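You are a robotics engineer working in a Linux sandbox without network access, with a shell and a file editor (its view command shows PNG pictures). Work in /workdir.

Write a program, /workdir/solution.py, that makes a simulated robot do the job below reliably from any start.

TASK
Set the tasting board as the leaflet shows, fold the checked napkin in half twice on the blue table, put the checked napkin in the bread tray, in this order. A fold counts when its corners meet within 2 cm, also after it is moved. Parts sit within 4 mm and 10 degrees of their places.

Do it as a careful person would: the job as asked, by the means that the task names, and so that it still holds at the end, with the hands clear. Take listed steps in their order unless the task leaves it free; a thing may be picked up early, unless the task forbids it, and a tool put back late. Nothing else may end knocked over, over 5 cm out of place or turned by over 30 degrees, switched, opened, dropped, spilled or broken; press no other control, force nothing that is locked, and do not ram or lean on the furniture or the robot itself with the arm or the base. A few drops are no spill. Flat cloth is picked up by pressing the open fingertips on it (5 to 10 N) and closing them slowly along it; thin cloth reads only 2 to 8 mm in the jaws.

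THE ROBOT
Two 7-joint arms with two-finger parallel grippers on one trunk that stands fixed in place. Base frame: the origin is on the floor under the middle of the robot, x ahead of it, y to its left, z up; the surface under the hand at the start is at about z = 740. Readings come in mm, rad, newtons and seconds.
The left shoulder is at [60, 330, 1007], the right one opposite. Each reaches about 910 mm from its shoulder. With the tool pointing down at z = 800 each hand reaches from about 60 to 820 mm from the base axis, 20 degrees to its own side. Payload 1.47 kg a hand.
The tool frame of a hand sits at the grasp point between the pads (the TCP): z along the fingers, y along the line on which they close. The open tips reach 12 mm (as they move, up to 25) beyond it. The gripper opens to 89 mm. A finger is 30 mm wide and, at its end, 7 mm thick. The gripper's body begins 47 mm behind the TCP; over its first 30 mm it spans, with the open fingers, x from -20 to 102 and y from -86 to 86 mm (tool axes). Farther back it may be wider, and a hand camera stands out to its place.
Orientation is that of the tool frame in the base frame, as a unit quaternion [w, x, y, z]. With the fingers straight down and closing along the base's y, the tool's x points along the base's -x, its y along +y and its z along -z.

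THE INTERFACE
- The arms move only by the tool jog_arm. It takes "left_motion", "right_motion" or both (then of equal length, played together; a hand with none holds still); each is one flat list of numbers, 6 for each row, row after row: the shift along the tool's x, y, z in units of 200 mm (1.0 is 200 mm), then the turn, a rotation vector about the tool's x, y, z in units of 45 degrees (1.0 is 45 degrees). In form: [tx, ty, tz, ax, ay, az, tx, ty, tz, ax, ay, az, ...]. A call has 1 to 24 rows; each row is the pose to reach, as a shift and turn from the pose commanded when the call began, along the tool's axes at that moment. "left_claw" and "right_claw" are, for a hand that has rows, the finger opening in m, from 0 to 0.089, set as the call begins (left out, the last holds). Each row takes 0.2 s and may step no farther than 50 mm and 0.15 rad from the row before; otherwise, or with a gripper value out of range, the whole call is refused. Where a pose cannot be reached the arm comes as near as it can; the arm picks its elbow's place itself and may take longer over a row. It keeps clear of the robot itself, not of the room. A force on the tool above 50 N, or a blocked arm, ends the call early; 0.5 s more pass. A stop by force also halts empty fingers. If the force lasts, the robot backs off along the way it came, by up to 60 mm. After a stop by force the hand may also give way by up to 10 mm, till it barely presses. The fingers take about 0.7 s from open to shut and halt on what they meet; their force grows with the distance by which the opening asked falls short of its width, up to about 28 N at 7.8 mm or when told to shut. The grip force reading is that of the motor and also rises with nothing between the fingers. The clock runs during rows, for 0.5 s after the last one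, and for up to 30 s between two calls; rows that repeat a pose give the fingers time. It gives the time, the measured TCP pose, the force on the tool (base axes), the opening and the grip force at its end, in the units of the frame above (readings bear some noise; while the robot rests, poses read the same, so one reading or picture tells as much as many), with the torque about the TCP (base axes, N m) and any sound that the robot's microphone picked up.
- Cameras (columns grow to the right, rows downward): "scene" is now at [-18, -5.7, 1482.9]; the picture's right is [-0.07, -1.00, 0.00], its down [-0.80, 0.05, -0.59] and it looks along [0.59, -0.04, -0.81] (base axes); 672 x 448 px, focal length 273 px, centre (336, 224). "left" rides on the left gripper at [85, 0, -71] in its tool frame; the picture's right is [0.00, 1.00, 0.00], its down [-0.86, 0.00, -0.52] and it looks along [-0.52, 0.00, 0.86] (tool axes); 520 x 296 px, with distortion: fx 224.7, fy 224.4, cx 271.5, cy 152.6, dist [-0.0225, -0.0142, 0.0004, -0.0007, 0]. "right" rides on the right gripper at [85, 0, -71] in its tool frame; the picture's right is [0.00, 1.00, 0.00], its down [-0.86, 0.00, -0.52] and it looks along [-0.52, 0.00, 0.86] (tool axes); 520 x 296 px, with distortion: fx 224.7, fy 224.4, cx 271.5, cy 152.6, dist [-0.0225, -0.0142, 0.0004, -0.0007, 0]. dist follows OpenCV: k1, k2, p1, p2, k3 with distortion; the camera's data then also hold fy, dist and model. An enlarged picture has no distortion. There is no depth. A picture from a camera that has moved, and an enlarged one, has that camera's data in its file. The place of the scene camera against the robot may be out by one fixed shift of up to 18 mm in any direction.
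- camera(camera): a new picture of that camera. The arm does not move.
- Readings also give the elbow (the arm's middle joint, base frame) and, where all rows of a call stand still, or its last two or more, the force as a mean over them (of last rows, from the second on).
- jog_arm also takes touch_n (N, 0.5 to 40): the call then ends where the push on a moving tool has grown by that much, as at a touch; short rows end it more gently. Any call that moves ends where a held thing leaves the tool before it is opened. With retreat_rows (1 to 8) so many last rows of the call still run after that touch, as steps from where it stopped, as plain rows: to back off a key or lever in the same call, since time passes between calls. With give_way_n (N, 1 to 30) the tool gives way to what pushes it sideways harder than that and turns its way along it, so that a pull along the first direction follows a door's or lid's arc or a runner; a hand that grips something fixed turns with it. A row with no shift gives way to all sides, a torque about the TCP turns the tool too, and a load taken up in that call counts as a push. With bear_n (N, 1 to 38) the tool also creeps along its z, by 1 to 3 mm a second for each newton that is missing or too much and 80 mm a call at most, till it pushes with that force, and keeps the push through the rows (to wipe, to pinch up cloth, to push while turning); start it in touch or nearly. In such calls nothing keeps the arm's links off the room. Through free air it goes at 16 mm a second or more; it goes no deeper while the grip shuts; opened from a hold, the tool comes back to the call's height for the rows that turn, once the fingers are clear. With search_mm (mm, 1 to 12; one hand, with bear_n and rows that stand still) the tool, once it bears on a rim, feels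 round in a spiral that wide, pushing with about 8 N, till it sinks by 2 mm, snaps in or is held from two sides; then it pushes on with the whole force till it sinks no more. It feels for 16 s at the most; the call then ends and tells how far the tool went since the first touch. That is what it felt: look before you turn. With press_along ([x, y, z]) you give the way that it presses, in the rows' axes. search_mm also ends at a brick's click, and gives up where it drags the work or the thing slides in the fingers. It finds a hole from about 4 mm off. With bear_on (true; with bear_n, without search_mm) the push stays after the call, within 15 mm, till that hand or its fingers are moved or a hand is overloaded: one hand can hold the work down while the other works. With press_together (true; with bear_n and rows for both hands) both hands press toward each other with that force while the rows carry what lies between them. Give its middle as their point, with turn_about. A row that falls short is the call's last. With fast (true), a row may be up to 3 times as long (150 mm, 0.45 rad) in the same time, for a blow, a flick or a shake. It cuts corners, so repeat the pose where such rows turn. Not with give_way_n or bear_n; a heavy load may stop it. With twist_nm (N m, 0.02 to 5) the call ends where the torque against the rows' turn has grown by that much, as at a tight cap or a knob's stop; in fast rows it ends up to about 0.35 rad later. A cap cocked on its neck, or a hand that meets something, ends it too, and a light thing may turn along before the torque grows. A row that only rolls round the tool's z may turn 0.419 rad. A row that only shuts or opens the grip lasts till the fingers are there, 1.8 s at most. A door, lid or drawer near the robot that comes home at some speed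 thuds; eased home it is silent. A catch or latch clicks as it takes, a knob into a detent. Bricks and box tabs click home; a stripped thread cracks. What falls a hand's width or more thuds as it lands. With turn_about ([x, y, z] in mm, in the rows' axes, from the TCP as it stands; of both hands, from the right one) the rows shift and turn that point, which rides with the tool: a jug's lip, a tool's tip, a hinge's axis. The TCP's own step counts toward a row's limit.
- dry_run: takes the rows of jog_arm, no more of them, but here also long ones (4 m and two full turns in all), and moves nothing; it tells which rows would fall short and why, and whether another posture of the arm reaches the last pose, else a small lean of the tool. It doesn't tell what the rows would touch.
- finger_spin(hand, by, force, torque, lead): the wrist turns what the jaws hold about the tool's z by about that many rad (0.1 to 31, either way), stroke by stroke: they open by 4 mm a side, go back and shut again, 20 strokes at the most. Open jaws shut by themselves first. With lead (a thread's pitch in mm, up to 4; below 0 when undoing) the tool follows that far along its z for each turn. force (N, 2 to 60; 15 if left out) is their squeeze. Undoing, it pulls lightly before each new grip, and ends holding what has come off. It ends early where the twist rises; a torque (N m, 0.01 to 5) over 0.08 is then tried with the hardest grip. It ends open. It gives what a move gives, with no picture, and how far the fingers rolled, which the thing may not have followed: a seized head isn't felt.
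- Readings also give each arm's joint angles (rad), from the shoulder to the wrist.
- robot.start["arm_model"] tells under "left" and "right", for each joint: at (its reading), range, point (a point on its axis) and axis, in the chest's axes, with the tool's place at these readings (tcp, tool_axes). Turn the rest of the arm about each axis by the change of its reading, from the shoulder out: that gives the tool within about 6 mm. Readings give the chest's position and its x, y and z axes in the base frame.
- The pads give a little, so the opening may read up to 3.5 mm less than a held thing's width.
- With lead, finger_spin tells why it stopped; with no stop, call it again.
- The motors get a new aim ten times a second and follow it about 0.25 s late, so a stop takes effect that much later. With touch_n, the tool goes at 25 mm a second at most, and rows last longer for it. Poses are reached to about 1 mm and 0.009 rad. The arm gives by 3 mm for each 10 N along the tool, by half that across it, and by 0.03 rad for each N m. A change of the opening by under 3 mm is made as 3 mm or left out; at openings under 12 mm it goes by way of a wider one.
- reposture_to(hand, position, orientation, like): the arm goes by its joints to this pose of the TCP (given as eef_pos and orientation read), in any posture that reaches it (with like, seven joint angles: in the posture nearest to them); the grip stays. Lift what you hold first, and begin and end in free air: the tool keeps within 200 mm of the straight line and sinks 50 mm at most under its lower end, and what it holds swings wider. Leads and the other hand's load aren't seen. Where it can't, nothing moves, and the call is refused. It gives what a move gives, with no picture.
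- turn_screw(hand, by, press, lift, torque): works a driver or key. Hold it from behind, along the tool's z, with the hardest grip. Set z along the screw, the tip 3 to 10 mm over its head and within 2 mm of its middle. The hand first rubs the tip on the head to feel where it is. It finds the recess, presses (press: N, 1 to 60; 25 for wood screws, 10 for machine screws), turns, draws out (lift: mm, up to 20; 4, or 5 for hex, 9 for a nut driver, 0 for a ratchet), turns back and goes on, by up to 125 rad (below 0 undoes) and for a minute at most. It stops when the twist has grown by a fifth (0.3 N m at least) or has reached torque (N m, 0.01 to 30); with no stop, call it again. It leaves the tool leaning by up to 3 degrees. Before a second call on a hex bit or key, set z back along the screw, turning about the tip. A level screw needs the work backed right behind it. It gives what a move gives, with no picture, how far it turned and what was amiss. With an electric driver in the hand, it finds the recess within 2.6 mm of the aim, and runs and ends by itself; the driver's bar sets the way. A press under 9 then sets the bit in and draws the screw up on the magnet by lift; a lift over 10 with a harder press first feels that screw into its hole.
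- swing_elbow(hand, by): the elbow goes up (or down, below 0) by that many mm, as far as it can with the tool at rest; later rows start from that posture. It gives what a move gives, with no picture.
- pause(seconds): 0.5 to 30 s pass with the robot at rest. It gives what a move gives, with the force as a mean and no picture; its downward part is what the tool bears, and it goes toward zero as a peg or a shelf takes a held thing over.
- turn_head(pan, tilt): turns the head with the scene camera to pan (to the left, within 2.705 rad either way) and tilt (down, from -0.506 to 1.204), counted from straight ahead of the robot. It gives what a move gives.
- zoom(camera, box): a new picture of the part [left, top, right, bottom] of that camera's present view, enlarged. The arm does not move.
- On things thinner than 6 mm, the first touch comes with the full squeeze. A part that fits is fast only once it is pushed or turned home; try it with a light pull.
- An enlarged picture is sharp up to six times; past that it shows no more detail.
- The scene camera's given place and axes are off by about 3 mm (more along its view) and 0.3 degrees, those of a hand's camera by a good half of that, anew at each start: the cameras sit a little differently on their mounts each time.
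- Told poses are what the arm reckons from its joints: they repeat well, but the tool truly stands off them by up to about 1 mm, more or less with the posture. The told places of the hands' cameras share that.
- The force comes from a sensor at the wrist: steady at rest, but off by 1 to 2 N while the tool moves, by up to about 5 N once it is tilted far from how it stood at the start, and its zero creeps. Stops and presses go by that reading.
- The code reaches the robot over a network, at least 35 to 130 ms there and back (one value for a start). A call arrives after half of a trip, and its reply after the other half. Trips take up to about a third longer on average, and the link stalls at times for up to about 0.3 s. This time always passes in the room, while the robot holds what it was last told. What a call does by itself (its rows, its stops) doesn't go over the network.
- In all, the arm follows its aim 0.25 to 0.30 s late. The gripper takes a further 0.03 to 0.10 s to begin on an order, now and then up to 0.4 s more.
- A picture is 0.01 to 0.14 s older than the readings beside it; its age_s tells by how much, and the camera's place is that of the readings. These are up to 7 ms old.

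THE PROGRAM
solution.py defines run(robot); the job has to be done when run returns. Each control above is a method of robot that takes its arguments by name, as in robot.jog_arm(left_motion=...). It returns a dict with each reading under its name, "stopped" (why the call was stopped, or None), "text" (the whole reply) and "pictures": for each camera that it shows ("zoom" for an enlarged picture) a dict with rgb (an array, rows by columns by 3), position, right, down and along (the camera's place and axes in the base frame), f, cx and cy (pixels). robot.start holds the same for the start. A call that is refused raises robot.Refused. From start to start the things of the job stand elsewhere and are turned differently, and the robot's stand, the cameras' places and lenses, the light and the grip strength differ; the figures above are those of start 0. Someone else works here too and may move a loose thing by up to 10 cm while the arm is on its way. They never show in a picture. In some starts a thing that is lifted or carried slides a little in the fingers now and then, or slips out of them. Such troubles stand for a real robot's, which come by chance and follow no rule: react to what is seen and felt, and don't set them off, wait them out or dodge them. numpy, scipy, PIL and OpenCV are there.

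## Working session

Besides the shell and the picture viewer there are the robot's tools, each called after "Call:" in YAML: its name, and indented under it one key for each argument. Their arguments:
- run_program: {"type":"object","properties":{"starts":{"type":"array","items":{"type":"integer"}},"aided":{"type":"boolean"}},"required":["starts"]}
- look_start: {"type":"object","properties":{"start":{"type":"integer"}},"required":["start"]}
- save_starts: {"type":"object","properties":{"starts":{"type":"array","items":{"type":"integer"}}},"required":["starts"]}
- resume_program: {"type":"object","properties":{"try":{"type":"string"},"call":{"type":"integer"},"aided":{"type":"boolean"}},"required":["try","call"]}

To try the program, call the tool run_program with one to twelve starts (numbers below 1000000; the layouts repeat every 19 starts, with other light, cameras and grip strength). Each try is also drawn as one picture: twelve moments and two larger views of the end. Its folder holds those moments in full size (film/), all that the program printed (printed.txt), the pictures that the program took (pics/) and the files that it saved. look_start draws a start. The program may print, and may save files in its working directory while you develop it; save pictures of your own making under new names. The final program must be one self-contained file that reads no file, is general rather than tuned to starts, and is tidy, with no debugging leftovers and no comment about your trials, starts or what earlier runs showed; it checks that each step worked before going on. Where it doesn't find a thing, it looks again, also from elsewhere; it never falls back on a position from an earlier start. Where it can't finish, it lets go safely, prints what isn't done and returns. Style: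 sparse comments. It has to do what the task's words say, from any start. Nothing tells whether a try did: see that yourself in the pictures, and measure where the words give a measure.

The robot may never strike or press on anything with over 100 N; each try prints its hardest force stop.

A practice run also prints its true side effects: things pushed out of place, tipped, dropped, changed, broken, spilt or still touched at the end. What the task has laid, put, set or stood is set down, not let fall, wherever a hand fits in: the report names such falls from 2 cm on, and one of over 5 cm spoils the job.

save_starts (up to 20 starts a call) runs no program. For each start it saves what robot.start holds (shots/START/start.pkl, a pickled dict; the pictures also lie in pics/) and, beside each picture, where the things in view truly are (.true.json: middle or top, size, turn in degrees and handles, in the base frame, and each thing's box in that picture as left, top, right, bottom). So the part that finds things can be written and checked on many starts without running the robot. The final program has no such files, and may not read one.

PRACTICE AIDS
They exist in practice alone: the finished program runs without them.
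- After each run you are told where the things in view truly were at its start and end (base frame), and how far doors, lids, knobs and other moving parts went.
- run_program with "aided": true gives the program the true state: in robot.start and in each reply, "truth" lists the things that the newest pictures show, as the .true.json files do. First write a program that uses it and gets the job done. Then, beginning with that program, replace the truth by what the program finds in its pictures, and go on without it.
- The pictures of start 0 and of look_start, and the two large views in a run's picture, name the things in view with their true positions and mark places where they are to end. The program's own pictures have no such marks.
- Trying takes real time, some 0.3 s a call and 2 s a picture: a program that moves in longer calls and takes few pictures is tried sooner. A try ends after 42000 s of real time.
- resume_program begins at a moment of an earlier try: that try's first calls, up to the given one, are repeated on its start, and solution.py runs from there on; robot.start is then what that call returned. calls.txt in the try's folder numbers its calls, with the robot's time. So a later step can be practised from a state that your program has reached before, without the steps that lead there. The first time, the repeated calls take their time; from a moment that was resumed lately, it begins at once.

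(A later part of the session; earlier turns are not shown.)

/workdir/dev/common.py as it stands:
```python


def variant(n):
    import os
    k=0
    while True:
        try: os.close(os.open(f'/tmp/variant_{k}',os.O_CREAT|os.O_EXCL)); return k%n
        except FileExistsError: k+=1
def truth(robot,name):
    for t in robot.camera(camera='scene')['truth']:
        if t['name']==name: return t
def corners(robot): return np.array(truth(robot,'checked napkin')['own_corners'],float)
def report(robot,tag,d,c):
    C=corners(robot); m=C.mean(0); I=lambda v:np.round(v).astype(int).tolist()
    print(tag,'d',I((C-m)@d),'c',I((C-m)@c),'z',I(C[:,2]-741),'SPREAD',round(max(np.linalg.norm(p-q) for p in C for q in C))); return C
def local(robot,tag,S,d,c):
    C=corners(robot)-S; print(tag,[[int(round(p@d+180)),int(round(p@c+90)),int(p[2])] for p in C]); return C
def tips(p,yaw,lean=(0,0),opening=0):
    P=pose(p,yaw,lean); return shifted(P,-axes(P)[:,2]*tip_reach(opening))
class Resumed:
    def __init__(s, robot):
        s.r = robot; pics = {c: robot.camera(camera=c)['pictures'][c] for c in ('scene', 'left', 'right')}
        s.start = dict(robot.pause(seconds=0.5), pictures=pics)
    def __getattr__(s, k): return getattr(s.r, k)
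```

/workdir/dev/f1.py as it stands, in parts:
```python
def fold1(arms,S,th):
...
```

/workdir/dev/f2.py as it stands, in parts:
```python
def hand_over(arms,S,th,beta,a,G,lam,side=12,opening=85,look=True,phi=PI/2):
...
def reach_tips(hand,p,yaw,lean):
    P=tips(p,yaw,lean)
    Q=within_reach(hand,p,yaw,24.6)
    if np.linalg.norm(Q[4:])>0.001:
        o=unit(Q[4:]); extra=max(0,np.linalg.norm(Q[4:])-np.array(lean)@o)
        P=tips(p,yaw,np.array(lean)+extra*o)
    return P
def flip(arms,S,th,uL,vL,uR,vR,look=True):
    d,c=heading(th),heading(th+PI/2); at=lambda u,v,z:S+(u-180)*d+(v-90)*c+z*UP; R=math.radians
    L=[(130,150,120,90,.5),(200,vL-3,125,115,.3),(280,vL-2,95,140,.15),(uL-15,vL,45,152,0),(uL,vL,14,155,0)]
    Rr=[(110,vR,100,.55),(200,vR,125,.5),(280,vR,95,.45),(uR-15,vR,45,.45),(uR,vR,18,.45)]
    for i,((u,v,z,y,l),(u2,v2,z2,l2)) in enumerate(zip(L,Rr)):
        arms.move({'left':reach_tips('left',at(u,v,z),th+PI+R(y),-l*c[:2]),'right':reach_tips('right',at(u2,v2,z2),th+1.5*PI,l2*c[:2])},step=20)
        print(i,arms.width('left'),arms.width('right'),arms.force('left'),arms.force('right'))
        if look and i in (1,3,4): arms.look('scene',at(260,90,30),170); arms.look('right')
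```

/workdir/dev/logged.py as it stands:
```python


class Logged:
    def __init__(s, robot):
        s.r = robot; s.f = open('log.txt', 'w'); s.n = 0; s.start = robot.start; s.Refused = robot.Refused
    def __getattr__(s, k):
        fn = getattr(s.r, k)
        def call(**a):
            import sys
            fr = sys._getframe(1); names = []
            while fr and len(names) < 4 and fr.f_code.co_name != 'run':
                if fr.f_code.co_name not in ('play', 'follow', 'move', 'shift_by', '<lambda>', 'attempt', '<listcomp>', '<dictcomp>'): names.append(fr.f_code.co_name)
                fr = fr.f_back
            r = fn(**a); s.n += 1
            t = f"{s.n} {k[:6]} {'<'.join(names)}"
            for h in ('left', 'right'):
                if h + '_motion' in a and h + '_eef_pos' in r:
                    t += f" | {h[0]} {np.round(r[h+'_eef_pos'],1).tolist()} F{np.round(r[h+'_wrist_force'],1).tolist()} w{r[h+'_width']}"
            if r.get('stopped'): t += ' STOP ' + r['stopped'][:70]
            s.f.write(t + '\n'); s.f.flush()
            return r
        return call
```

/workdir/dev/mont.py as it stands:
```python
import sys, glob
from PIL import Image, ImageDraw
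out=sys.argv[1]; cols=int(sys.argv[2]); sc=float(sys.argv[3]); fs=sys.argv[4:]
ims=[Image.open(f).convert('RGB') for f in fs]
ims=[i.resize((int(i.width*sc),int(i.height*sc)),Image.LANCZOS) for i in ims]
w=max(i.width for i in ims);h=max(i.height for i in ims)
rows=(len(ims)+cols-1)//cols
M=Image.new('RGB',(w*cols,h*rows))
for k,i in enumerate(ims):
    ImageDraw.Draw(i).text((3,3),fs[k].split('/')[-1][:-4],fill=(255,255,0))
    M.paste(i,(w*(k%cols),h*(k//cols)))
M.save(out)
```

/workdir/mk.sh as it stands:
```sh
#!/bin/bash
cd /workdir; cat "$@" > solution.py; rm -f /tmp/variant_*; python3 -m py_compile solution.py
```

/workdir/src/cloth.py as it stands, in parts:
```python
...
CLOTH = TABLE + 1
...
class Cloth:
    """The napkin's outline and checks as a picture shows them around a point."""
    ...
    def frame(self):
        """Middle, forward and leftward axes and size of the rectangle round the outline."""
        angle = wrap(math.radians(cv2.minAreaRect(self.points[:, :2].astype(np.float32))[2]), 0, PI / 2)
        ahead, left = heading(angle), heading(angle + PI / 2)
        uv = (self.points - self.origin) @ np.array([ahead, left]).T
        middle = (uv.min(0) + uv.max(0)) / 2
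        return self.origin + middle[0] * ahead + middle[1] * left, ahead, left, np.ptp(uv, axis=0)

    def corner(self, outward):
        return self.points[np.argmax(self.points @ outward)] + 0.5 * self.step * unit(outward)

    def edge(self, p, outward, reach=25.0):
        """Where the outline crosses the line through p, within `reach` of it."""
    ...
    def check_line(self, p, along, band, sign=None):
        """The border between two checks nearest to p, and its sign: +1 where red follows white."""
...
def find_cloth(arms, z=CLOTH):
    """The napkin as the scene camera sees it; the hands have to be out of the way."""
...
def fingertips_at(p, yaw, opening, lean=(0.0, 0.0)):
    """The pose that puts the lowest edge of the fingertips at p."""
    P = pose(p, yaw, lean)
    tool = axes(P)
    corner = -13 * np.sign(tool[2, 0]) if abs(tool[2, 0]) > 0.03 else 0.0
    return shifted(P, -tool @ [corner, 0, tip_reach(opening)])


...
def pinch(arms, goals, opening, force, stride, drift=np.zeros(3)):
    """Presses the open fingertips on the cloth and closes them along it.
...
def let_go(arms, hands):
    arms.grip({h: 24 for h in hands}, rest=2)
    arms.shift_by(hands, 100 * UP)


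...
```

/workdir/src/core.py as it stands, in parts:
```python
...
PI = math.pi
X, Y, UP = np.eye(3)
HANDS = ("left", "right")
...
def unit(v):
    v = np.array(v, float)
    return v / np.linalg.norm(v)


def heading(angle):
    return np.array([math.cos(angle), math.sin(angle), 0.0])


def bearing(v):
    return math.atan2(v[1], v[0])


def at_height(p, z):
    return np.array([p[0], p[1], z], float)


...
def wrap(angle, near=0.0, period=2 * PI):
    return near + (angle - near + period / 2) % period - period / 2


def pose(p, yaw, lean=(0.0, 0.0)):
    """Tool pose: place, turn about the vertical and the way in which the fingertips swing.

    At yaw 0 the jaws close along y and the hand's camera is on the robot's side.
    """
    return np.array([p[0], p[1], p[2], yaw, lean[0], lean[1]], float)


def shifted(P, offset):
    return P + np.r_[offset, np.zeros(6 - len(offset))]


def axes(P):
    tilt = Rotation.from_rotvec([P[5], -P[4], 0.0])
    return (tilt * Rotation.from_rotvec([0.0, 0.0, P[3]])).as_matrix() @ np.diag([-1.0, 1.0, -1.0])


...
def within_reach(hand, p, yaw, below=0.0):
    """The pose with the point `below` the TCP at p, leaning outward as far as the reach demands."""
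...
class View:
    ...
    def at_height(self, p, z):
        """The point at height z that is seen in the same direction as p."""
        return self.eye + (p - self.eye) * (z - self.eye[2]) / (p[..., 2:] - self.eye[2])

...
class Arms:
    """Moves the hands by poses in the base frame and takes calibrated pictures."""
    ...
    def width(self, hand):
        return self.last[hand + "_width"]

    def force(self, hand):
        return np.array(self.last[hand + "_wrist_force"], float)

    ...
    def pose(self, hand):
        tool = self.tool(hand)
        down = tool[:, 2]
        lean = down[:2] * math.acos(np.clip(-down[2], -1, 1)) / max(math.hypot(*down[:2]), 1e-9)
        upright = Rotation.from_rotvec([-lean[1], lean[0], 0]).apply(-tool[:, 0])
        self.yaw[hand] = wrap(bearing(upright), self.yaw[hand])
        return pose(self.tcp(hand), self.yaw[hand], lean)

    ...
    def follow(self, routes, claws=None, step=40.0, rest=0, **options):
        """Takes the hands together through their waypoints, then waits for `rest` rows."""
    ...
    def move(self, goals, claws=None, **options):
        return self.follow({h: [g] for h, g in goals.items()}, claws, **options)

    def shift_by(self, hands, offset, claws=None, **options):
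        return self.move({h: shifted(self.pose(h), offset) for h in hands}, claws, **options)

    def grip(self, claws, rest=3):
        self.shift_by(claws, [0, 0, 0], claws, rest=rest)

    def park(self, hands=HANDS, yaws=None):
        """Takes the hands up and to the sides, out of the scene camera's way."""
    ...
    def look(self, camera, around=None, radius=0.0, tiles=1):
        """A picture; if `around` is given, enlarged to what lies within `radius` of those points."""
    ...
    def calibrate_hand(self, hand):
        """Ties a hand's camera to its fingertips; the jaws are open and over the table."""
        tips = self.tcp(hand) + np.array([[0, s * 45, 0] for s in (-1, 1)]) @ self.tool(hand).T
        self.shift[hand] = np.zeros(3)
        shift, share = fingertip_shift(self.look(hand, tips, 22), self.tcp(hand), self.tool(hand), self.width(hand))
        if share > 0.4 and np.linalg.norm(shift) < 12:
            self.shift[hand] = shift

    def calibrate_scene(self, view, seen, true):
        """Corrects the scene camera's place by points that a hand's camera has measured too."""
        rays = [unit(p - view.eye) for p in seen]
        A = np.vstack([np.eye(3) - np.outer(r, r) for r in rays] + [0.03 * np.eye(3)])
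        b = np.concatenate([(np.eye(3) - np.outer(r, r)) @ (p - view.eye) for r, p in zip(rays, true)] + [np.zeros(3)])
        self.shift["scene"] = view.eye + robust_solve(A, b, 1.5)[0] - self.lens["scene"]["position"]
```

```bash
cd /workdir; d=runs/068_start2/pics; ls $d | grep png | tr '\n' ' '; cat runs/068_start2/log.txt | cut -c1-200; python3 dev/mont.py pics/m.png 3 0.9 $(ls $d/*right.png $d/*zoom.png | sort | tail -9)
```

```text
030_scene.png 031_scene.png 032_left.png 033_right.png 035_scene.png 040_right.png 042_right.png 049_right.png 050_scene.png 053_zoom.png 054_right.png 058_zoom.png 059_right.png 061_zoom.png 062_right.png 063_scene.png 065_scene.png 1 camera truth<corners<local
2 jog_ar hand_over | l [453.7, 16.0, 865.8] F[0.1, 0.0, 0.0] w2.2
3 jog_ar hand_over | r [306.6, -57.3, 875.3] F[0.3, 1.2, 0.6] w85.0
4 jog_ar hand_over | r [292.1, 29.0, 809.9] F[0.8, 2.7, 1.1] w85.0
5 camera look<hand_over
6 jog_ar hand_over | r [338.0, 28.2, 780.4] F[0.3, 1.9, 0.5] w85.0
7 camera look<hand_over
8 jog_ar grip<hand_over | r [337.8, 28.3, 780.5] F[0.4, 2.3, 0.8] w59.8
9 jog_ar grip<hand_over | r [337.8, 28.3, 780.5] F[0.4, 2.2, 0.7] w39.6
10 jog_ar grip<hand_over | r [337.8, 28.3, 780.5] F[0.1, 2.3, 0.7] w19.4
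11 jog_ar grip<hand_over | r [337.8, 28.3, 780.5] F[0.4, 2.2, 0.7] w2.2
12 jog_ar grip<hand_over | r [337.8, 28.3, 780.5] F[0.3, 2.3, 0.8] w2.2
13 camera look<hand_over
14 camera truth<corners<local
15 jog_ar flip | l [520.7, 46.6, 882.0] F[-0.6, -0.2, 0.5] w2.2 | r [415.2, -30.6, 862.3] F[-0.7, 0.8, -0.2] w2.2
16 jog_ar flip | l [568.9, -4.7, 890.3] F[-0.5, -0.4, 0.7] w2.2 | r [478.5, -94.3, 886.3] F[-0.2, 1.6, -0.5] w2.2
17 zoom look<flip
18 camera look<flip
19 jog_ar flip | l [623.3, -62.4, 859.3] F[-0.9, -0.7, 0.4] w2.2 | r [536.6, -150.7, 858.4] F[0.6, 1.4, -0.5] w2.2
20 jog_ar flip | l [649.1, -93.7, 811.8] F[-3.2, -1.9, 1.3] w2.2 | r [566.4, -178.4, 809.1] F[2.7, 2.3, -0.7] w2.2
21 zoom look<flip
22 camera look<flip
23 jog_ar flip | l [658.5, -102.6, 779.2] F[-3.8, -2.7, 1.4] w2.5 | r [576.4, -189.1, 780.8] F[3.6, 3.0, -1.4] w2.2
24 zoom look<flip
25 camera look<flip
26 camera truth<corners<local
27 jog_ar grip | l [657.7, -104.3, 779.1] F[-0.1, -0.3, 0.7] w24.1 | r [578.7, -188.4, 779.8] F[-0.4, 0.2, -0.2] w24.1
28 camera truth<corners<local
29 jog_ar  | l [660.1, -100.7, 858.1] F[-0.1, -0.6, -0.2] w24.1 | r [574.9, -190.9, 860.6] F[-0.4, 0.3, -0.1] w24.1
30 jog_ar park | l [661.9, -97.7, 870.8] F[2.6, 3.6, 0.2] w24.1 | r [575.3, -192.7, 881.6] F[-2.9, -4.0, 0.1] w24.1
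```

View /workdir/pics/m.png

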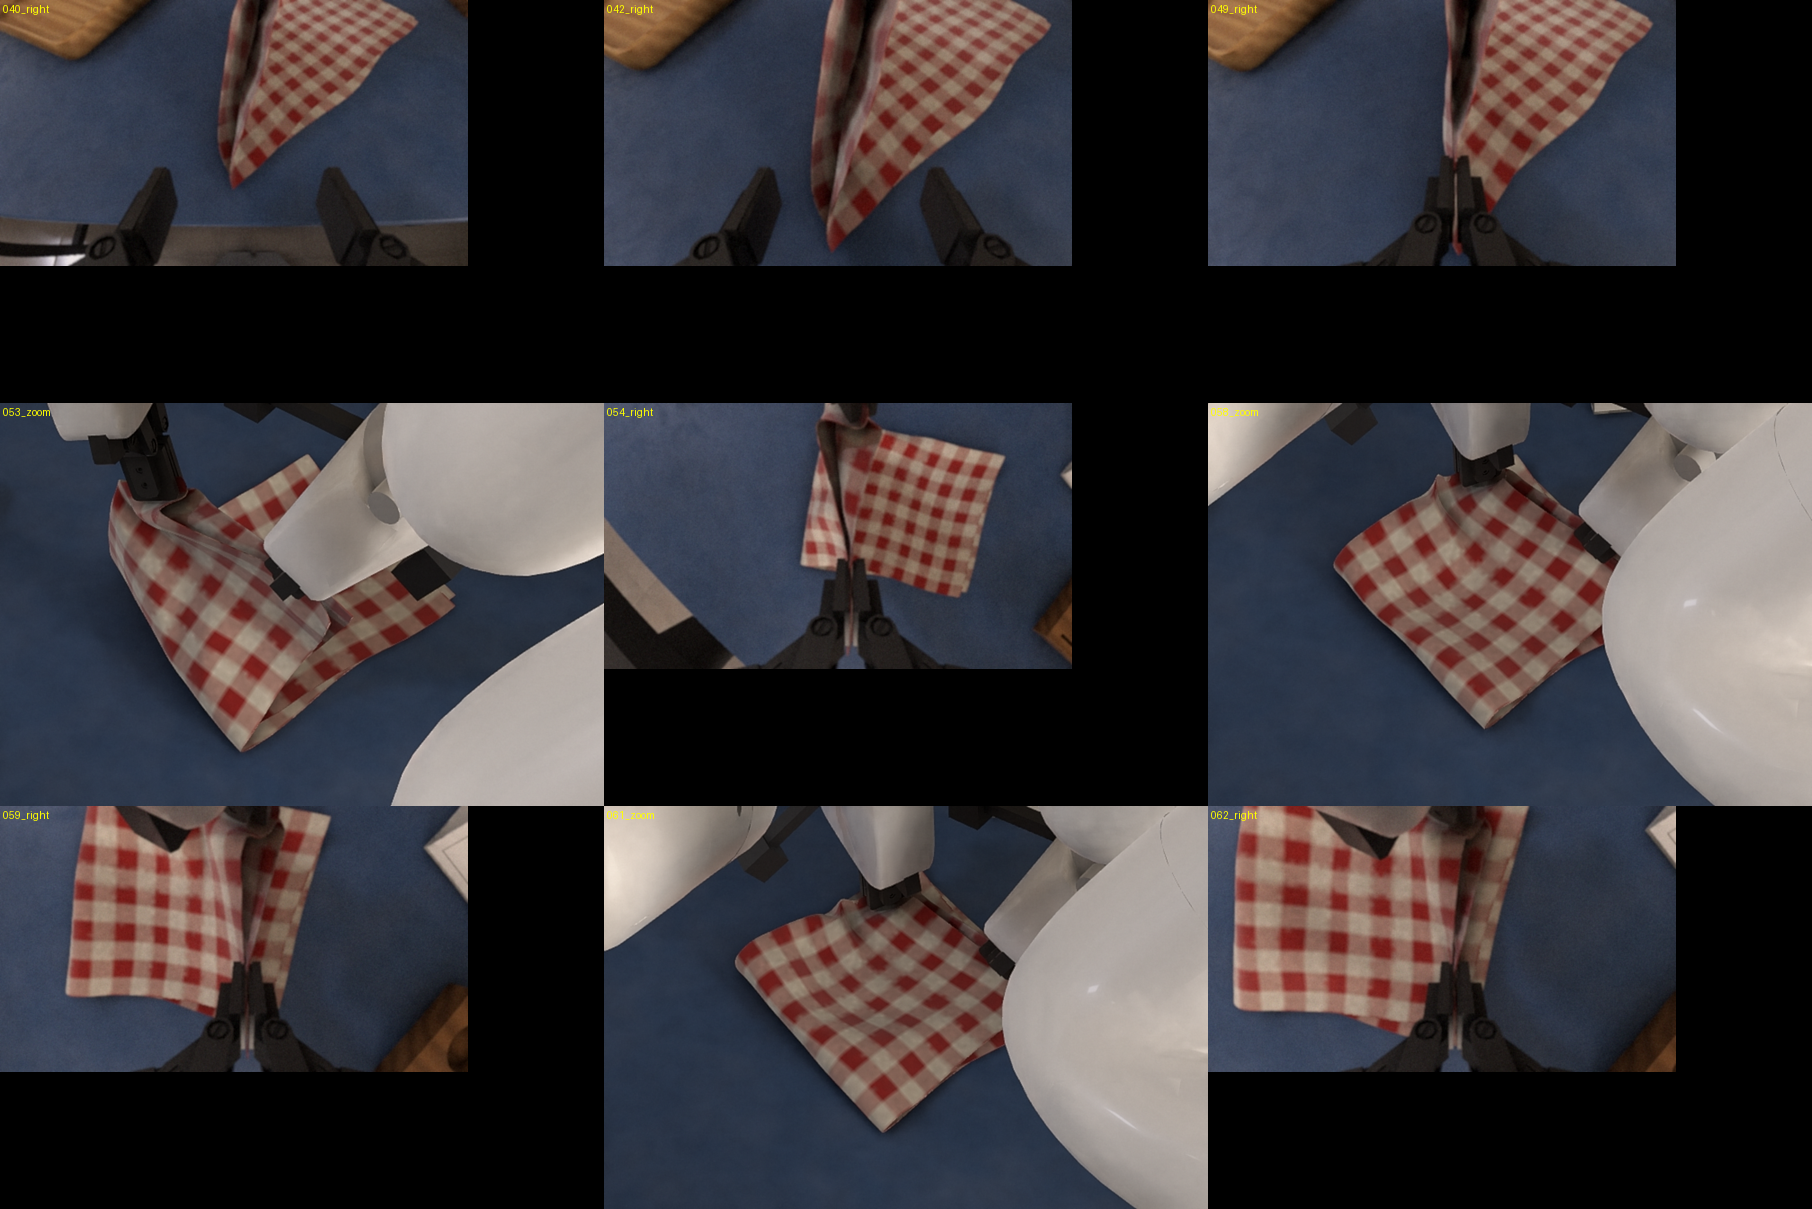

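```bash
cd /workdir && python3 - <<'EOF'
import re
s=open('dev/f2.py').read()
s=s[:s.index('def flip(')]+'''def flip(arms,S,th,uL,vL,uR,vR,back,each=None):
    d,c=heading(th),heading(th+PI/2); at=lambda u,v,z:S+(u-180)*d+(v-90)*c+z*UP; R=math.radians
    L=[(130,vL-5,120,90,.5),(200,vL,125,115,.3),(280,vL,95,140,.15),(uL-15,vL,45,152,0),(uL,vL,14,155,0)]
    Rr=[(110,vR,100,.55,0),(200,vR,125,.5,0),(280,vR,95,.45,back*.6),(uR-15,vR,45,.45,back),(uR,vR,18,.45,back)]
    for i,((u,v,z,y,l),(u2,v2,z2,l2,b)) in enumerate(zip(L,Rr)):
        arms.move({'left':reach_tips('left',at(u,v,z),th+PI+R(y),-l*c[:2]),'right':reach_tips('right',at(u2,v2,z2),th+1.5*PI,(l2*c-b*d)[:2])},step=20)
        if each: each(i)
    print('F',arms.force('left'),arms.width('left'),arms.width('right'))
def release(arms,th):
    d,c=heading(th),heading(th+PI/2)
    arms.grip({'left':24,'right':16},rest=1)
    L,R=arms.pose('left'),arms.pose('right'); z=axes(R)[:,2]
    arms.follow({'left':[shifted(L,25*UP),shifted(L,70*UP-20*d),shifted(L,130*UP-120*d)],'right':[shifted(R,-25*z+10*d),shifted(R,-70*z+20*d),shifted(R,-150*z-40*c)]},step=15)
'''
open('dev/f2.py','w').write(s)
EOF
cat > dev/e12.py <<'EOF'
S,TH=np.array([495.,-30,741]),-PI/4
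def run(robot):
    robot=Logged(robot); arms=Arms(robot); d,c=heading(TH),heading(TH+PI/2)
    V=[dict(side=22,G=(22,50),back=.5),dict(side=30,G=(26,54),back=.5),dict(side=12,G=(18,45),back=.5),dict(side=22,G=(22,50),back=0.2,phi=1.2)][variant(4)]; print(V)
    arms.park(yaws={'left':PI/2,'right':1.5*PI})
    fold1(arms,S,TH); local(robot,'strip',S,d,c)
    hand_over(arms,S,TH,PI/4,10,V['G'],1.0,V['side'],phi=V.get('phi',PI/2)); local(robot,'grip',S,d,c)
    flip(arms,S,TH,332,152,330,V['G'][1]+V['side']*.7-8,V['back'],lambda i:local(robot,i,S,d,c) if i in(0,1,4) else 0)
    release(arms,TH); arms.park(yaws={'left':1.5*PI,'right':PI}); local(robot,'free',S,d,c); report(robot,'fold2',d,c)
    arms.look('scene',S+90*d,150)
EOF
./mk.sh src/core.py src/cloth.py dev/logged.py dev/common.py dev/f1.py dev/f2.py dev/e12.py
```

```text
(no output)
```

Call:
run_program:
  starts: [2,21,40,59]
  aided: true

```text
start 2: the program ran to its end; ended at 90 s after 52 calls; force stops 0; side effects: none; picture: runs/069_start2/film.png
truly, at the start (base frame, mm): beer tasting board middle [658.0, -468.0, 751.0], turned -83.0 degrees; tasting glass middle [503.0, -350.0, 784.0], turned -160.0 degrees; wheat beer card middle [370.0, -458.0, 770.0], turned -90.0 degrees; tasting glass middle [437.0, -478.0, 784.0], turned 7.0 degrees; pale beer card middle [370.0, -326.0, 770.0], turned -90.0 degrees; tasting glass middle [297.0, -544.0, 784.0], turned 68.0 degrees; amber beer card middle [370.0, -524.0, 770.0], turned -90.0 degrees; tasting glass middle [490.0, -584.0, 784.0], turned -143.0 degrees; hoppy beer card middle [370.0, -392.0, 770.0], turned -90.0 degrees; checked napkin middle [557.0, -44.0, 740.0], its own corners [[376.0, 147.0, 741.0], [369.0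, -215.0, 741.0], [729.0, -229.0, 741.0], [735.0, 134.0, 742.0]], 100% lying open; blue table top [645.0, -80.0, 740.0], turned -90.0 degrees; bread tray top [636.0, 301.0, 745.0], turned -116.0 degrees
truly, at the end (base frame, mm): beer tasting board middle [658.0, -468.0, 751.0], turned -83.0 degrees; tasting glass middle [503.0, -350.0, 784.0], turned -160.0 degrees; wheat beer card middle [370.0, -458.0, 770.0], turned -90.0 degrees; tasting glass middle [437.0, -478.0, 784.0], turned 7.0 degrees; pale beer card middle [370.0, -326.0, 770.0], turned -90.0 degrees; tasting glass middle [297.0, -544.0, 784.0], turned 68.0 degrees; amber beer card middle [370.0, -524.0, 770.0], turned -90.0 degrees; tasting glass middle [490.0, -584.0, 784.0], turned -143.0 degrees; hoppy beer card middle [370.0, -392.0, 770.0], turned -90.0 degrees; checked napkin middle [569.0, -89.0, 745.0], its own corners [[578.0, -213.0, 741.0], [523.0, -207.0, 741.0], [536.0, -210.0, 741.0], [557.0, -195.0, 748.0]], 28% lying open; blue table top [645.0, -80.0, 740.0], turned -90.0 degrees; bread tray top [636.0, 301.0, 745.0], turned -116.0 degrees; domed lid middle [530.0, 785.0, 748.0], turned -90.0 degrees; strawberry tiramisu cup middle [530.0, 875.0, 770.0], turned -50.0 degrees
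{'side': 30, 'G': (26, 54), 'back': 0.5}
w 2.2 2.2 half 163
strip [[-12, -3, 1], [350, -5, 0], [359, 4, 0], [-3, 3, 0]]
G [340.  57. 781.]
w2 2.2
grip [[-18, 18, 7], [337, -10, 0], [347, -2, 0], [-7, 35, 2]]
0 [[109, 8, 107], [329, -15, 0], [340, -8, 0], [99, 18, 96]]
1 [[197, 8, 134], [325, -15, 0], [336, -8, 0], [186, 19, 123]]
4 [[357, 19, 21], [325, -15, 0], [336, -8, 0], [331, 16, 17]]
F [0.2 0.  0.6] 2.2 2.2
free [[368, 19, 0], [325, -15, 0], [336, -8, 0], [341, 17, 7]]
fold2 d [26, -18, -6, -2] c [16, -19, -11, 14] z [0, 0, 0, 7] SPREAD 55

start 21: the program crashed; ended at 49 s after 28 calls; force stops 0; side effects: bread napkin is still touched; picture: runs/069_start21/film.png
truly, at the start (base frame, mm): beer tasting board middle [658.0, -468.0, 751.0], turned -83.0 degrees; tasting glass middle [503.0, -350.0, 784.0], turned -160.0 degrees; wheat beer card middle [370.0, -458.0, 770.0], turned -90.0 degrees; tasting glass middle [437.0, -478.0, 784.0], turned 7.0 degrees; pale beer card middle [370.0, -326.0, 770.0], turned -90.0 degrees; tasting glass middle [297.0, -544.0, 784.0], turned 68.0 degrees; amber beer card middle [370.0, -524.0, 770.0], turned -90.0 degrees; tasting glass middle [490.0, -584.0, 784.0], turned -143.0 degrees; hoppy beer card middle [370.0, -392.0, 770.0], turned -90.0 degrees; checked napkin middle [557.0, -44.0, 740.0], its own corners [[376.0, 147.0, 741.0], [369.0, -215.0, 741.0], [729.0, -229.0, 741.0], [735.0, 134.0, 742.0]], 100% lying open; blue table top [645.0, -80.0, 740.0], turned -90.0 degrees; bread tray top [636.0, 301.0, 745.0], turned -116.0 degrees
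truly, at the end (base frame, mm): beer tasting board middle [658.0, -468.0, 751.0], turned -83.0 degrees; tasting glass middle [503.0, -350.0, 784.0], turned -160.0 degrees; wheat beer card middle [370.0, -458.0, 770.0], turned -90.0 degrees; tasting glass middle [437.0, -478.0, 784.0], turned 7.0 degrees; pale beer card middle [370.0, -326.0, 770.0], turned -90.0 degrees; tasting glass middle [297.0, -544.0, 784.0], turned 68.0 degrees; amber beer card middle [370.0, -524.0, 770.0], turned -90.0 degrees; tasting glass middle [490.0, -584.0, 784.0], turned -143.0 degrees; hoppy beer card middle [370.0, -392.0, 770.0], turned -90.0 degrees; checked napkin middle [490.0, -34.0, 751.0], its own corners [[299.0, 53.0, 742.0], [544.0, -216.0, 741.0], [556.0, -216.0, 741.0], [311.0, 51.0, 741.0]], 46% lying open; blue table top [645.0, -80.0, 740.0], turned -90.0 degrees; bread tray top [636.0, 301.0, 745.0], turned -116.0 degrees; bread tray middle [636.0, 301.0, 755.0], turned -116.0 degrees
{'side': 22, 'G': (22, 50), 'back': 0.2, 'phi': 1.2}
w 2.4 2.1 half 163
strip [[-14, -5, 1], [350, -6, 0], [358, 2, 0], [-5, 2, 0]]
G [334.  49. 781.]
Traceback (most recent call last):
  File "solution.py", line 728, in run
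    hand_over(arms,S,TH,PI/4,10,V['G'],1.0,V['side'],phi=V.get('phi',PI/2)); local(robot,'grip',S,d,c)
    ~~~~~~~~~^^^^^^^^^^^^^^^^^^^^^^^^^^^^^^^^^^^^^^^^^^^^^^^^^^^^^^^^^^^^^^
  File "solution.py", line 696, in hand_over
    arms.move({'right':P},step=15,rest=1)
    ~~~~~~~~~^^^^^^^^^^^^^^^^^^^^^^^^^^^^
  File "solution.py", line 288, in move
    return self.follow({h: [g] for h, g in goals.items()}, claws, **options)
           ~~~~~~~~~~~^^^^^^^^^^^^^^^^^^^^^^^^^^^^^^^^^^^^^^^^^^^^^^^^^^^^^^
  File "solution.py", line 285, in follow
    return self.play({h: p + p[-1:] * rest for h, p in paths.items()}, claws, **options)
           ~~~~~~~~~^^^^^^^^^^^^^^^^^^^^^^^^^^^^^^^^^^^^^^^^^^^^^^^^^^^^^^^^^^^^^^^^^^^^
  File "solution.py", line 267, in play
    raise Failed(f"the {h} arm does not reach {goal[:3].round()}")
<run_path>.Failed: the right arm does not reach [334.  49. 781.]

start 40: the program ran to its end; ended at 84 s after 52 calls; force stops 0; side effects: none; picture: runs/069_start40/film.png
truly, at the start (base frame, mm): beer tasting board middle [658.0, -468.0, 751.0], turned -83.0 degrees; tasting glass middle [503.0, -350.0, 784.0], turned -160.0 degrees; wheat beer card middle [370.0, -458.0, 770.0], turned -90.0 degrees; tasting glass middle [437.0, -478.0, 784.0], turned 7.0 degrees; pale beer card middle [370.0, -326.0, 770.0], turned -90.0 degrees; tasting glass middle [297.0, -544.0, 784.0], turned 68.0 degrees; amber beer card middle [370.0, -524.0, 770.0], turned -90.0 degrees; tasting glass middle [490.0, -584.0, 784.0], turned -143.0 degrees; hoppy beer card middle [370.0, -392.0, 770.0], turned -90.0 degrees; checked napkin middle [557.0, -44.0, 740.0], its own corners [[376.0, 147.0, 741.0], [369.0, -215.0, 741.0], [729.0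, -229.0, 741.0], [735.0, 134.0, 742.0]], 100% lying open; blue table top [645.0, -80.0, 740.0], turned -90.0 degrees; bread tray top [636.0, 301.0, 745.0], turned -116.0 degrees
truly, at the end (base frame, mm): beer tasting board middle [658.0, -468.0, 751.0], turned -83.0 degrees; tasting glass middle [503.0, -350.0, 784.0], turned -160.0 degrees; wheat beer card middle [370.0, -458.0, 770.0], turned -90.0 degrees; tasting glass middle [437.0, -478.0, 784.0], turned 7.0 degrees; pale beer card middle [370.0, -326.0, 770.0], turned -90.0 degrees; tasting glass middle [297.0, -544.0, 784.0], turned 68.0 degrees; amber beer card middle [370.0, -524.0, 770.0], turned -90.0 degrees; tasting glass middle [490.0, -584.0, 784.0], turned -143.0 degrees; hoppy beer card middle [370.0, -392.0, 770.0], turned -90.0 degrees; checked napkin middle [570.0, -96.0, 744.0], its own corners [[563.0, -222.0, 744.0], [531.0, -212.0, 742.0], [541.0, -216.0, 741.0], [551.0, -206.0, 755.0]], 27% lying open; blue table top [645.0, -80.0, 740.0], turned -90.0 degrees; bread tray top [636.0, 301.0, 745.0], turned -116.0 degrees; domed lid middle [530.0, 785.0, 748.0], turned -90.0 degrees; strawberry tiramisu cup middle [530.0, 875.0, 770.0], turned -50.0 degrees
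{'side': 12, 'G': (18, 45), 'back': 0.5}
w 2.4 2.4 half 162
strip [[-15, -2, 1], [348, -7, 1], [356, -1, 0], [-7, 3, 0]]
G [328.  39. 780.]
w2 2.0
grip [[-6, 2, 4], [345, -7, 1], [353, -1, 0], [2, 14, 4]]
0 [[104, -7, 102], [340, -12, 1], [348, -8, 0], [102, 3, 91]]
1 [[193, -7, 128], [337, -12, 1], [346, -8, 0], [189, 3, 117]]
4 [[356, 4, 15], [334, -12, 1], [344, -8, 0], [324, 20, 25]]
F [-1.1 -0.9  0.8] 2.9 2.0
free [[364, 2, 3], [334, -13, 1], [344, -9, 0], [344, 5, 14]]
fold2 d [17, -12, -2, -2] c [6, -10, -5, 9] z [3, 1, 0, 14] SPREAD 34

start 59: the program ran to its end; ended at 97 s after 53 calls; force stops 0; side effects: none; picture: runs/069_start59/film.png
truly, at the start (base frame, mm): beer tasting board middle [658.0, -467.0, 751.0], turned -83.0 degrees; tasting glass middle [503.0, -349.0, 784.0], turned -160.0 degrees; wheat beer card middle [370.0, -458.0, 770.0], turned -90.0 degrees; tasting glass middle [437.0, -478.0, 784.0], turned 7.0 degrees; pale beer card middle [370.0, -325.0, 770.0], turned -90.0 degrees; tasting glass middle [297.0, -544.0, 784.0], turned 68.0 degrees; amber beer card middle [370.0, -524.0, 770.0], turned -90.0 degrees; tasting glass middle [490.0, -584.0, 784.0], turned -143.0 degrees; hoppy beer card middle [370.0, -392.0, 770.0], turned -90.0 degrees; checked napkin middle [557.0, -44.0, 740.0], its own corners [[376.0, 147.0, 741.0], [369.0, -215.0, 741.0], [729.0, -229.0, 741.0], [735.0, 134.0, 742.0]], 100% lying open; blue table top [645.0, -80.0, 740.0], turned -90.0 degrees; bread tray top [636.0, 301.0, 745.0], turned -116.0 degrees; leaflet middle [850.0, -415.0, 873.0], turned -89.0 degrees
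truly, at the end (base frame, mm): beer tasting board middle [658.0, -467.0, 751.0], turned -83.0 degrees; tasting glass middle [503.0, -349.0, 784.0], turned -160.0 degrees; wheat beer card middle [370.0, -458.0, 770.0], turned -90.0 degrees; tasting glass middle [437.0, -478.0, 784.0], turned 7.0 degrees; pale beer card middle [370.0, -325.0, 770.0], turned -90.0 degrees; tasting glass middle [297.0, -544.0, 784.0], turned 68.0 degrees; amber beer card middle [370.0, -524.0, 770.0], turned -90.0 degrees; tasting glass middle [490.0, -584.0, 784.0], turned -143.0 degrees; hoppy beer card middle [370.0, -392.0, 770.0], turned -90.0 degrees; checked napkin middle [565.0, -91.0, 744.0], its own corners [[569.0, -215.0, 741.0], [535.0, -213.0, 741.0], [547.0, -216.0, 741.0], [547.0, -197.0, 746.0]], 28% lying open; blue table top [645.0, -80.0, 740.0], turned -90.0 degrees; bread tray top [636.0, 301.0, 745.0], turned -116.0 degrees; domed lid middle [530.0, 785.0, 748.0], turned -90.0 degrees; strawberry tiramisu cup middle [530.0, 875.0, 770.0], turned -50.0 degrees
{'side': 22, 'G': (22, 50), 'back': 0.5}
w 2.0 2.0 half 163
strip [[-12, -2, 1], [350, -5, 0], [360, 2, 0], [-4, 4, 0]]
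G [334.  49. 781.]
w2 2.3
grip [[-12, 9, 7], [348, -7, 0], [356, 2, 0], [-4, 25, 2]]
0 [[102, 2, 106], [339, -11, 0], [349, -4, 0], [98, 11, 94]]
1 [[193, 3, 133], [338, -11, 0], [348, -5, 0], [187, 11, 119]]
4 [[357, 13, 18], [338, -11, 0], [348, -5, 0], [332, 9, 14]]
F [ 0.6 -0.4  0.3] 2.0 2.3
free [[363, 12, 0], [338, -11, 0], [348, -5, 0], [335, 9, 5]]
fold2 d [17, -8, 2, -11] c [10, -12, -6, 8] z [0, 0, 0, 5] SPREAD 34
```

```bash
cd /workdir; python3 dev/mont.py pics/m.png 3 0.9 $(for s in 2 40 59; do ls runs/069_start$s/pics/*zoom.png | sort | tail -1; done) $(for s in 2 40 59; do ls runs/069_start$s/pics/*right.png | sort | tail -1; done)
```

```text
(no output)
```

View /workdir/pics/m.png

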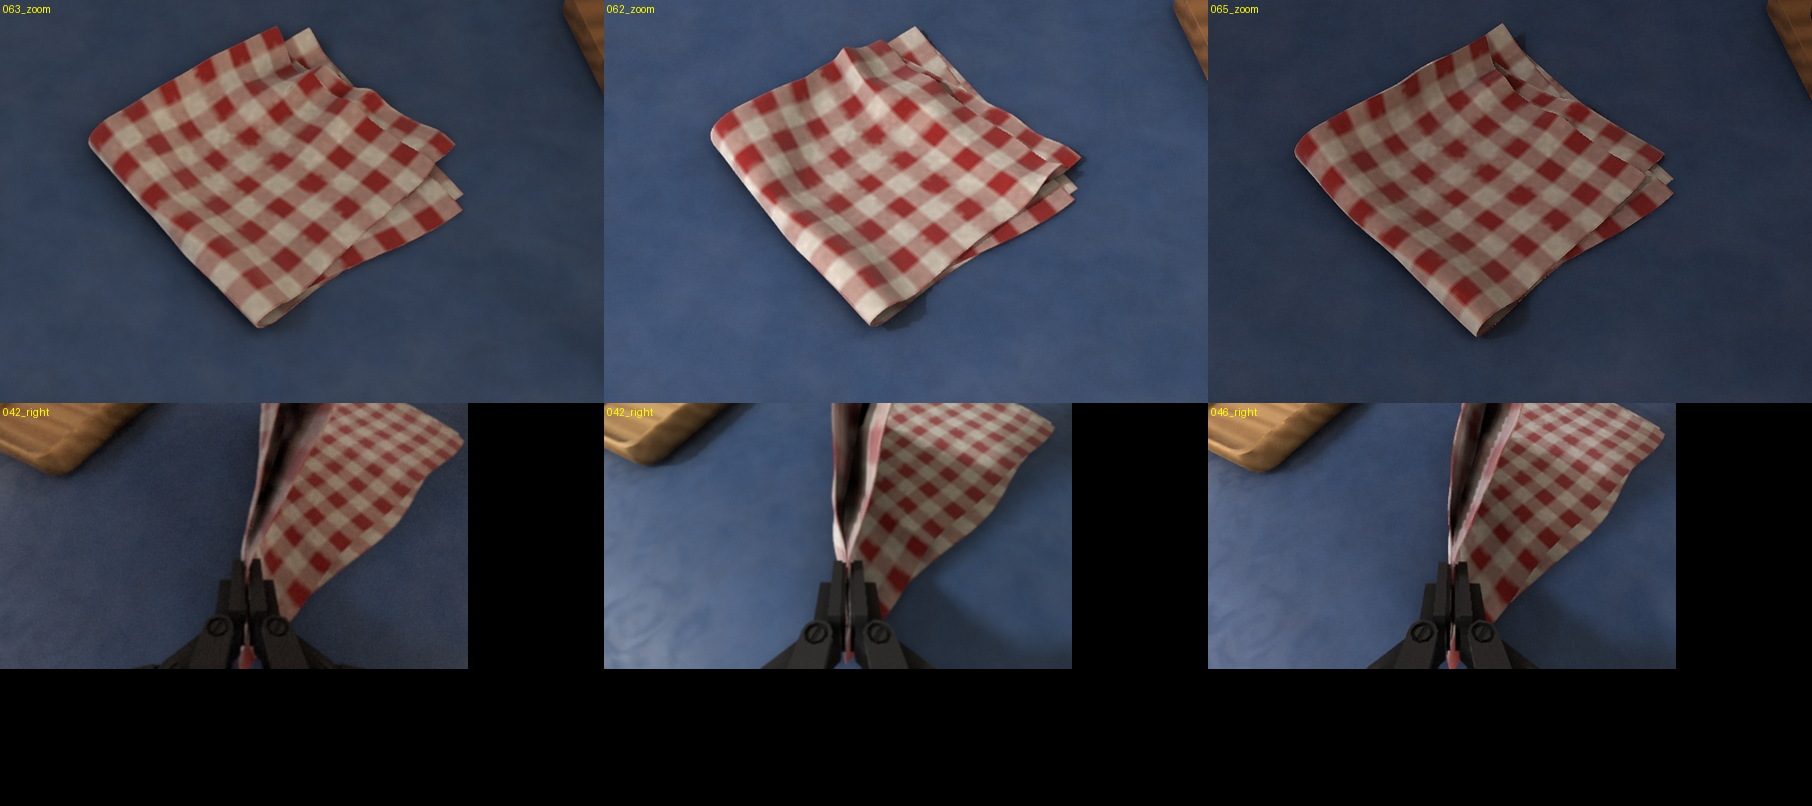

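```bash
cd /workdir
cat > dev/f3.py <<'EOF'


class Strip:
    def __init__(s,S,th):
        s.S,s.th,s.d,s.c=np.array(S,float),th,heading(th),heading(th-PI/2)
    def at(s,u,v,z=0.): return s.S+(u-180)*s.d+(v-90)*s.c+z*UP
    def flap(s,beta,a,phi):
        o=s.at(a,0); Rm=Rotation.from_rotvec(-phi*heading(s.th-beta))
        return lambda u,v: o+Rm.apply((u-a)*s.d+v*s.c)
def loc(robot,tag,st):
    C=corners(robot)[[1,2,0,3]]-st.S; print(tag,[[int(round(p@st.d+180)),int(round(p@st.c+90)),int(p[2])] for p in C],'spread',round(max(np.linalg.norm(p-q) for p in C for q in C))); return C
def reach_tips(hand,p,yaw,lean=(0,0)):
    P=tips(p,yaw,lean); Q=within_reach(hand,p,yaw,24.6)
    if np.linalg.norm(Q[4:])>0.001:
        o=unit(Q[4:]); P=tips(p,yaw,np.array(lean)+max(0,np.linalg.norm(Q[4:])-np.array(lean)@o)*o)
    return P
def fold1(arms,st,drag=30):
    rough = find_cloth(arms)
    middle, ahead, left, size = rough.frame()
    outward = {"left": left, "right": -left}; yaws={'left':PI/2,'right':1.5*PI}
    arms.move({h: pose(at_height(middle + o * (size[1] / 2 - 10), 890), yaws[h]+bearing(ahead)) for h, o in outward.items()},
              {h: 89 for h in HANDS}, rest=2)
    seen, cs, sides = [], [], {}
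    for h, o in outward.items():
        arms.calibrate_hand(h)
        sides[h] = Cloth(arms.look(h), middle + o * size[1] / 2, 250)
        for e in (o + ahead, o - ahead):
            seen.append(rough.corner(e)); cs.append(sides[h].corner(e))
    far_left, near_left, far_right, near_right = cs
    arms.calibrate_scene(rough.view, seen, cs)
    spots, sign = {}, None
    for h, p in (("left", (far_left + near_left) / 2), ("right", (far_right + near_right) / 2)):
        spots[h], sign = sides[h].check_line(sides[h].edge(p, outward[h]) - 20.5 * outward[h], ahead, 10, sign)
    line = spots["left"] - spots["right"]; half=np.linalg.norm(line)/2
    a0=bearing(line)-PI/2
    goals = {h: fingertips_at(p, yaws[h] + a0, 40) for h, p in spots.items()}
    arms.move({h: shifted(P, 45 * UP) for h, P in goals.items()}, {h: 40 for h in HANDS})
    base = pinch(arms, goals, 40, 7, 40)
    centre = at_height((spots["left"] + spots["right"]) / 2,0); a1=st.th-PI/2; hang=170; c=st.c
    def both(m,a,z): return {h: reach_tips(h,at_height(m+s*half*heading(a+PI/2),base[h][2]-24.6+z),yaws[h]+a) for h,s in zip(HANDS,(1,-1))}
    end=st.S+68*c; first=end-(hang+drag+25)*c
    steps=[both(centre,a0,hang+27)]+[both(centre+t*(first-centre),a0+t*(a1-a0),hang+27) for t in np.linspace(0,1,6)[1:]]
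    steps+=[both(end+(s-hang-drag)*c,a1,z) for s,z in [(0,hang-2),(0.3*hang,0.72*hang),(0.6*hang,0.42*hang),(0.85*hang,0.2*hang),(hang+0.3*drag,14),(hang+drag,10)]]
    arms.follow({h:[s[h] for s in steps] for h in HANDS},step=20)
    print('w',arms.width('left'),arms.width('right'),'half',round(half))
    let_go(arms,['left'])
def hand_over(arms,st,beta,a,G,lam,side=12,opening=85,look=True):
    th=st.th; h=heading(th-beta); n=heading(th-beta-PI/2)
    arms.follow({'right':[tips(st.flap(beta,a,t*PI/2)(20,158)+(1-t)*10*UP,th+PI-t*beta,-t*0.6*h[:2]) for t in (0.25,0.5,0.75,1)]},step=15,rest=2)
    P=tips(st.flap(beta,a,PI/2)(*G)+side*n,th-beta+PI,lam*h[:2]); P[2]+=max(0,741+3+15*math.sin(lam)-(P[2]+25*axes(P)[2,2])); print('G',P[:3].round())
    back=shifted(P,-55*axes(P)[:,2])
    arms.follow({'left':[pose(at_height(back,900)+[40,190,0],P[3]),shifted(back,[0,40,50]),back]},{'left':opening},rest=1)
    if look: arms.look('left')
    arms.move({'left':P},step=15,rest=1)
    for w in (60,40,20,0): arms.grip({'left':w},rest=0)
    arms.grip({'left':0},rest=0); print('w2',arms.width('left'))
    if look: arms.look('left')
    return P
def flip(arms,st,uM,vM,uG,vG,back,each=None):
    d,c,th,at=st.d,st.c,st.th,st.at; R=math.radians
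    M=[(130,vM-5,120,90,.5),(200,vM,125,115,.3),(280,vM,95,140,.15),(uM-15,vM,45,152,0),(uM,vM,14,155,0)]
    G=[(110,vG,100,.55,0),(200,vG,125,.5,0),(280,vG,95,.45,back*.6),(uG-15,vG,45,.45,back),(uG,vG,18,.45,back)]
    for i,((u,v,z,y,l),(u2,v2,z2,l2,b)) in enumerate(zip(M,G)):
        arms.move({'right':reach_tips('right',at(u,v,z),th+PI-R(y),-l*c[:2]),'left':reach_tips('left',at(u2,v2,z2),th+PI/2,(l2*c-b*d)[:2])},step=20)
        if each: each(i)
    print('F',arms.force('left'),arms.width('left'),arms.width('right'))
def release(arms,st):
    d,c=st.d,st.c
    arms.grip({'right':24,'left':16},rest=1)
    M,G=arms.pose('right'),arms.pose('left'); z=axes(G)[:,2]
    arms.follow({'right':[shifted(M,25*UP),shifted(M,70*UP-20*d),shifted(M,130*UP-120*d)],'left':[shifted(G,-25*z+10*d),shifted(G,-70*z+20*d),shifted(G,-150*z-40*c)]},step=15)
def carry2(arms,robot,st,tray,w=40,inside=32,F=7,drag=15):
    packet = find_cloth(arms, CLOTH + 3); d,c=st.d,st.c
    spine=packet.edge(st.at(170,90,3),-d,40)
    yaw=st.th+PI/2
    arms.move({"left": shifted(fingertips_at(spine, yaw, w), 120 * UP)}, {"left": w})
    arms.shift_by(["left"], -60 * UP, rest=2)
    close = Cloth(arms.look("left", spine, 60), spine, 70, 0.5)
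    ends = [close.edge(spine + s * 14 * c, -d, 15) for s in (1, -1)]
    spine = (ends[0] + ends[1]) / 2
    goal = fingertips_at(spine + (inside-w/2) * d - 2 * UP, yaw, w)
    base = pinch(arms, {"left": goal}, w, F, 12, d)["left"]; print('w3',arms.width('left')); arms.look('left'); loc(robot,'pinched',st)
    centre,way=tray; hang=150; y2=bearing(way)%(2*PI)-PI/2
    arms.follow({'left':[shifted(base,30*UP),shifted(base,100*UP+30*d),shifted(base,(hang+60)*UP+100*d)]},step=20); arms.look('scene',base[:3]+100*d+100*UP,150)
    end=at_height(centre+68*way,base[2]+3)
    P=lambda s,z:pose(end+(s-hang-drag)*way+z*UP,y2)
    arms.follow({'left':[P(-25,hang+60),P(-15,hang+25),P(0,hang-2),P(.3*hang,.72*hang),P(.6*hang,.42*hang),P(.85*hang,.2*hang),P(hang+.3*drag,14),P(hang+drag,10)]},step=20)
    print('w4',arms.width('left')); let_go(arms,['left']); arms.park(['left'])
    s2=Strip(centre-90*(-way),bearing(-way)); loc(robot,'tray',s2); arms.look('scene',centre,150)
EOF
cat > dev/e12.py <<'EOF'
def run(robot):
    robot=Logged(robot); arms=Arms(robot); st=Strip([515.,-70,741],PI/4)
    V=[dict(back=.5,w=40,i=32),dict(back=.25,w=46,i=38),dict(back=0,w=34,i=26)][variant(3)]; print(V)
    arms.park(yaws={'left':PI/2,'right':1.5*PI})
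    t=truth(robot,'bread tray'); tray=(np.array(t['top'],float),heading(wrap(math.radians(t['yaw']),PI,PI/2)))
    fold1(arms,st); loc(robot,'strip',st)
    hand_over(arms,st,PI/4,10,(18,45),1.0,12); loc(robot,'grip',st)
    flip(arms,st,340,150,326,42,V['back'],lambda i:(loc(robot,i,st),arms.look('left')) if i in(1,4) else 0)
    release(arms,st); arms.park(yaws={'left':.75*PI,'right':PI}); loc(robot,'free',st); print('calls',robot.n)
    carry2(arms,robot,st,tray,V['w'],V['i'])
EOF
./mk.sh src/core.py src/cloth.py dev/logged.py dev/common.py dev/f3.py dev/e12.py
```

```text
(no output)
```

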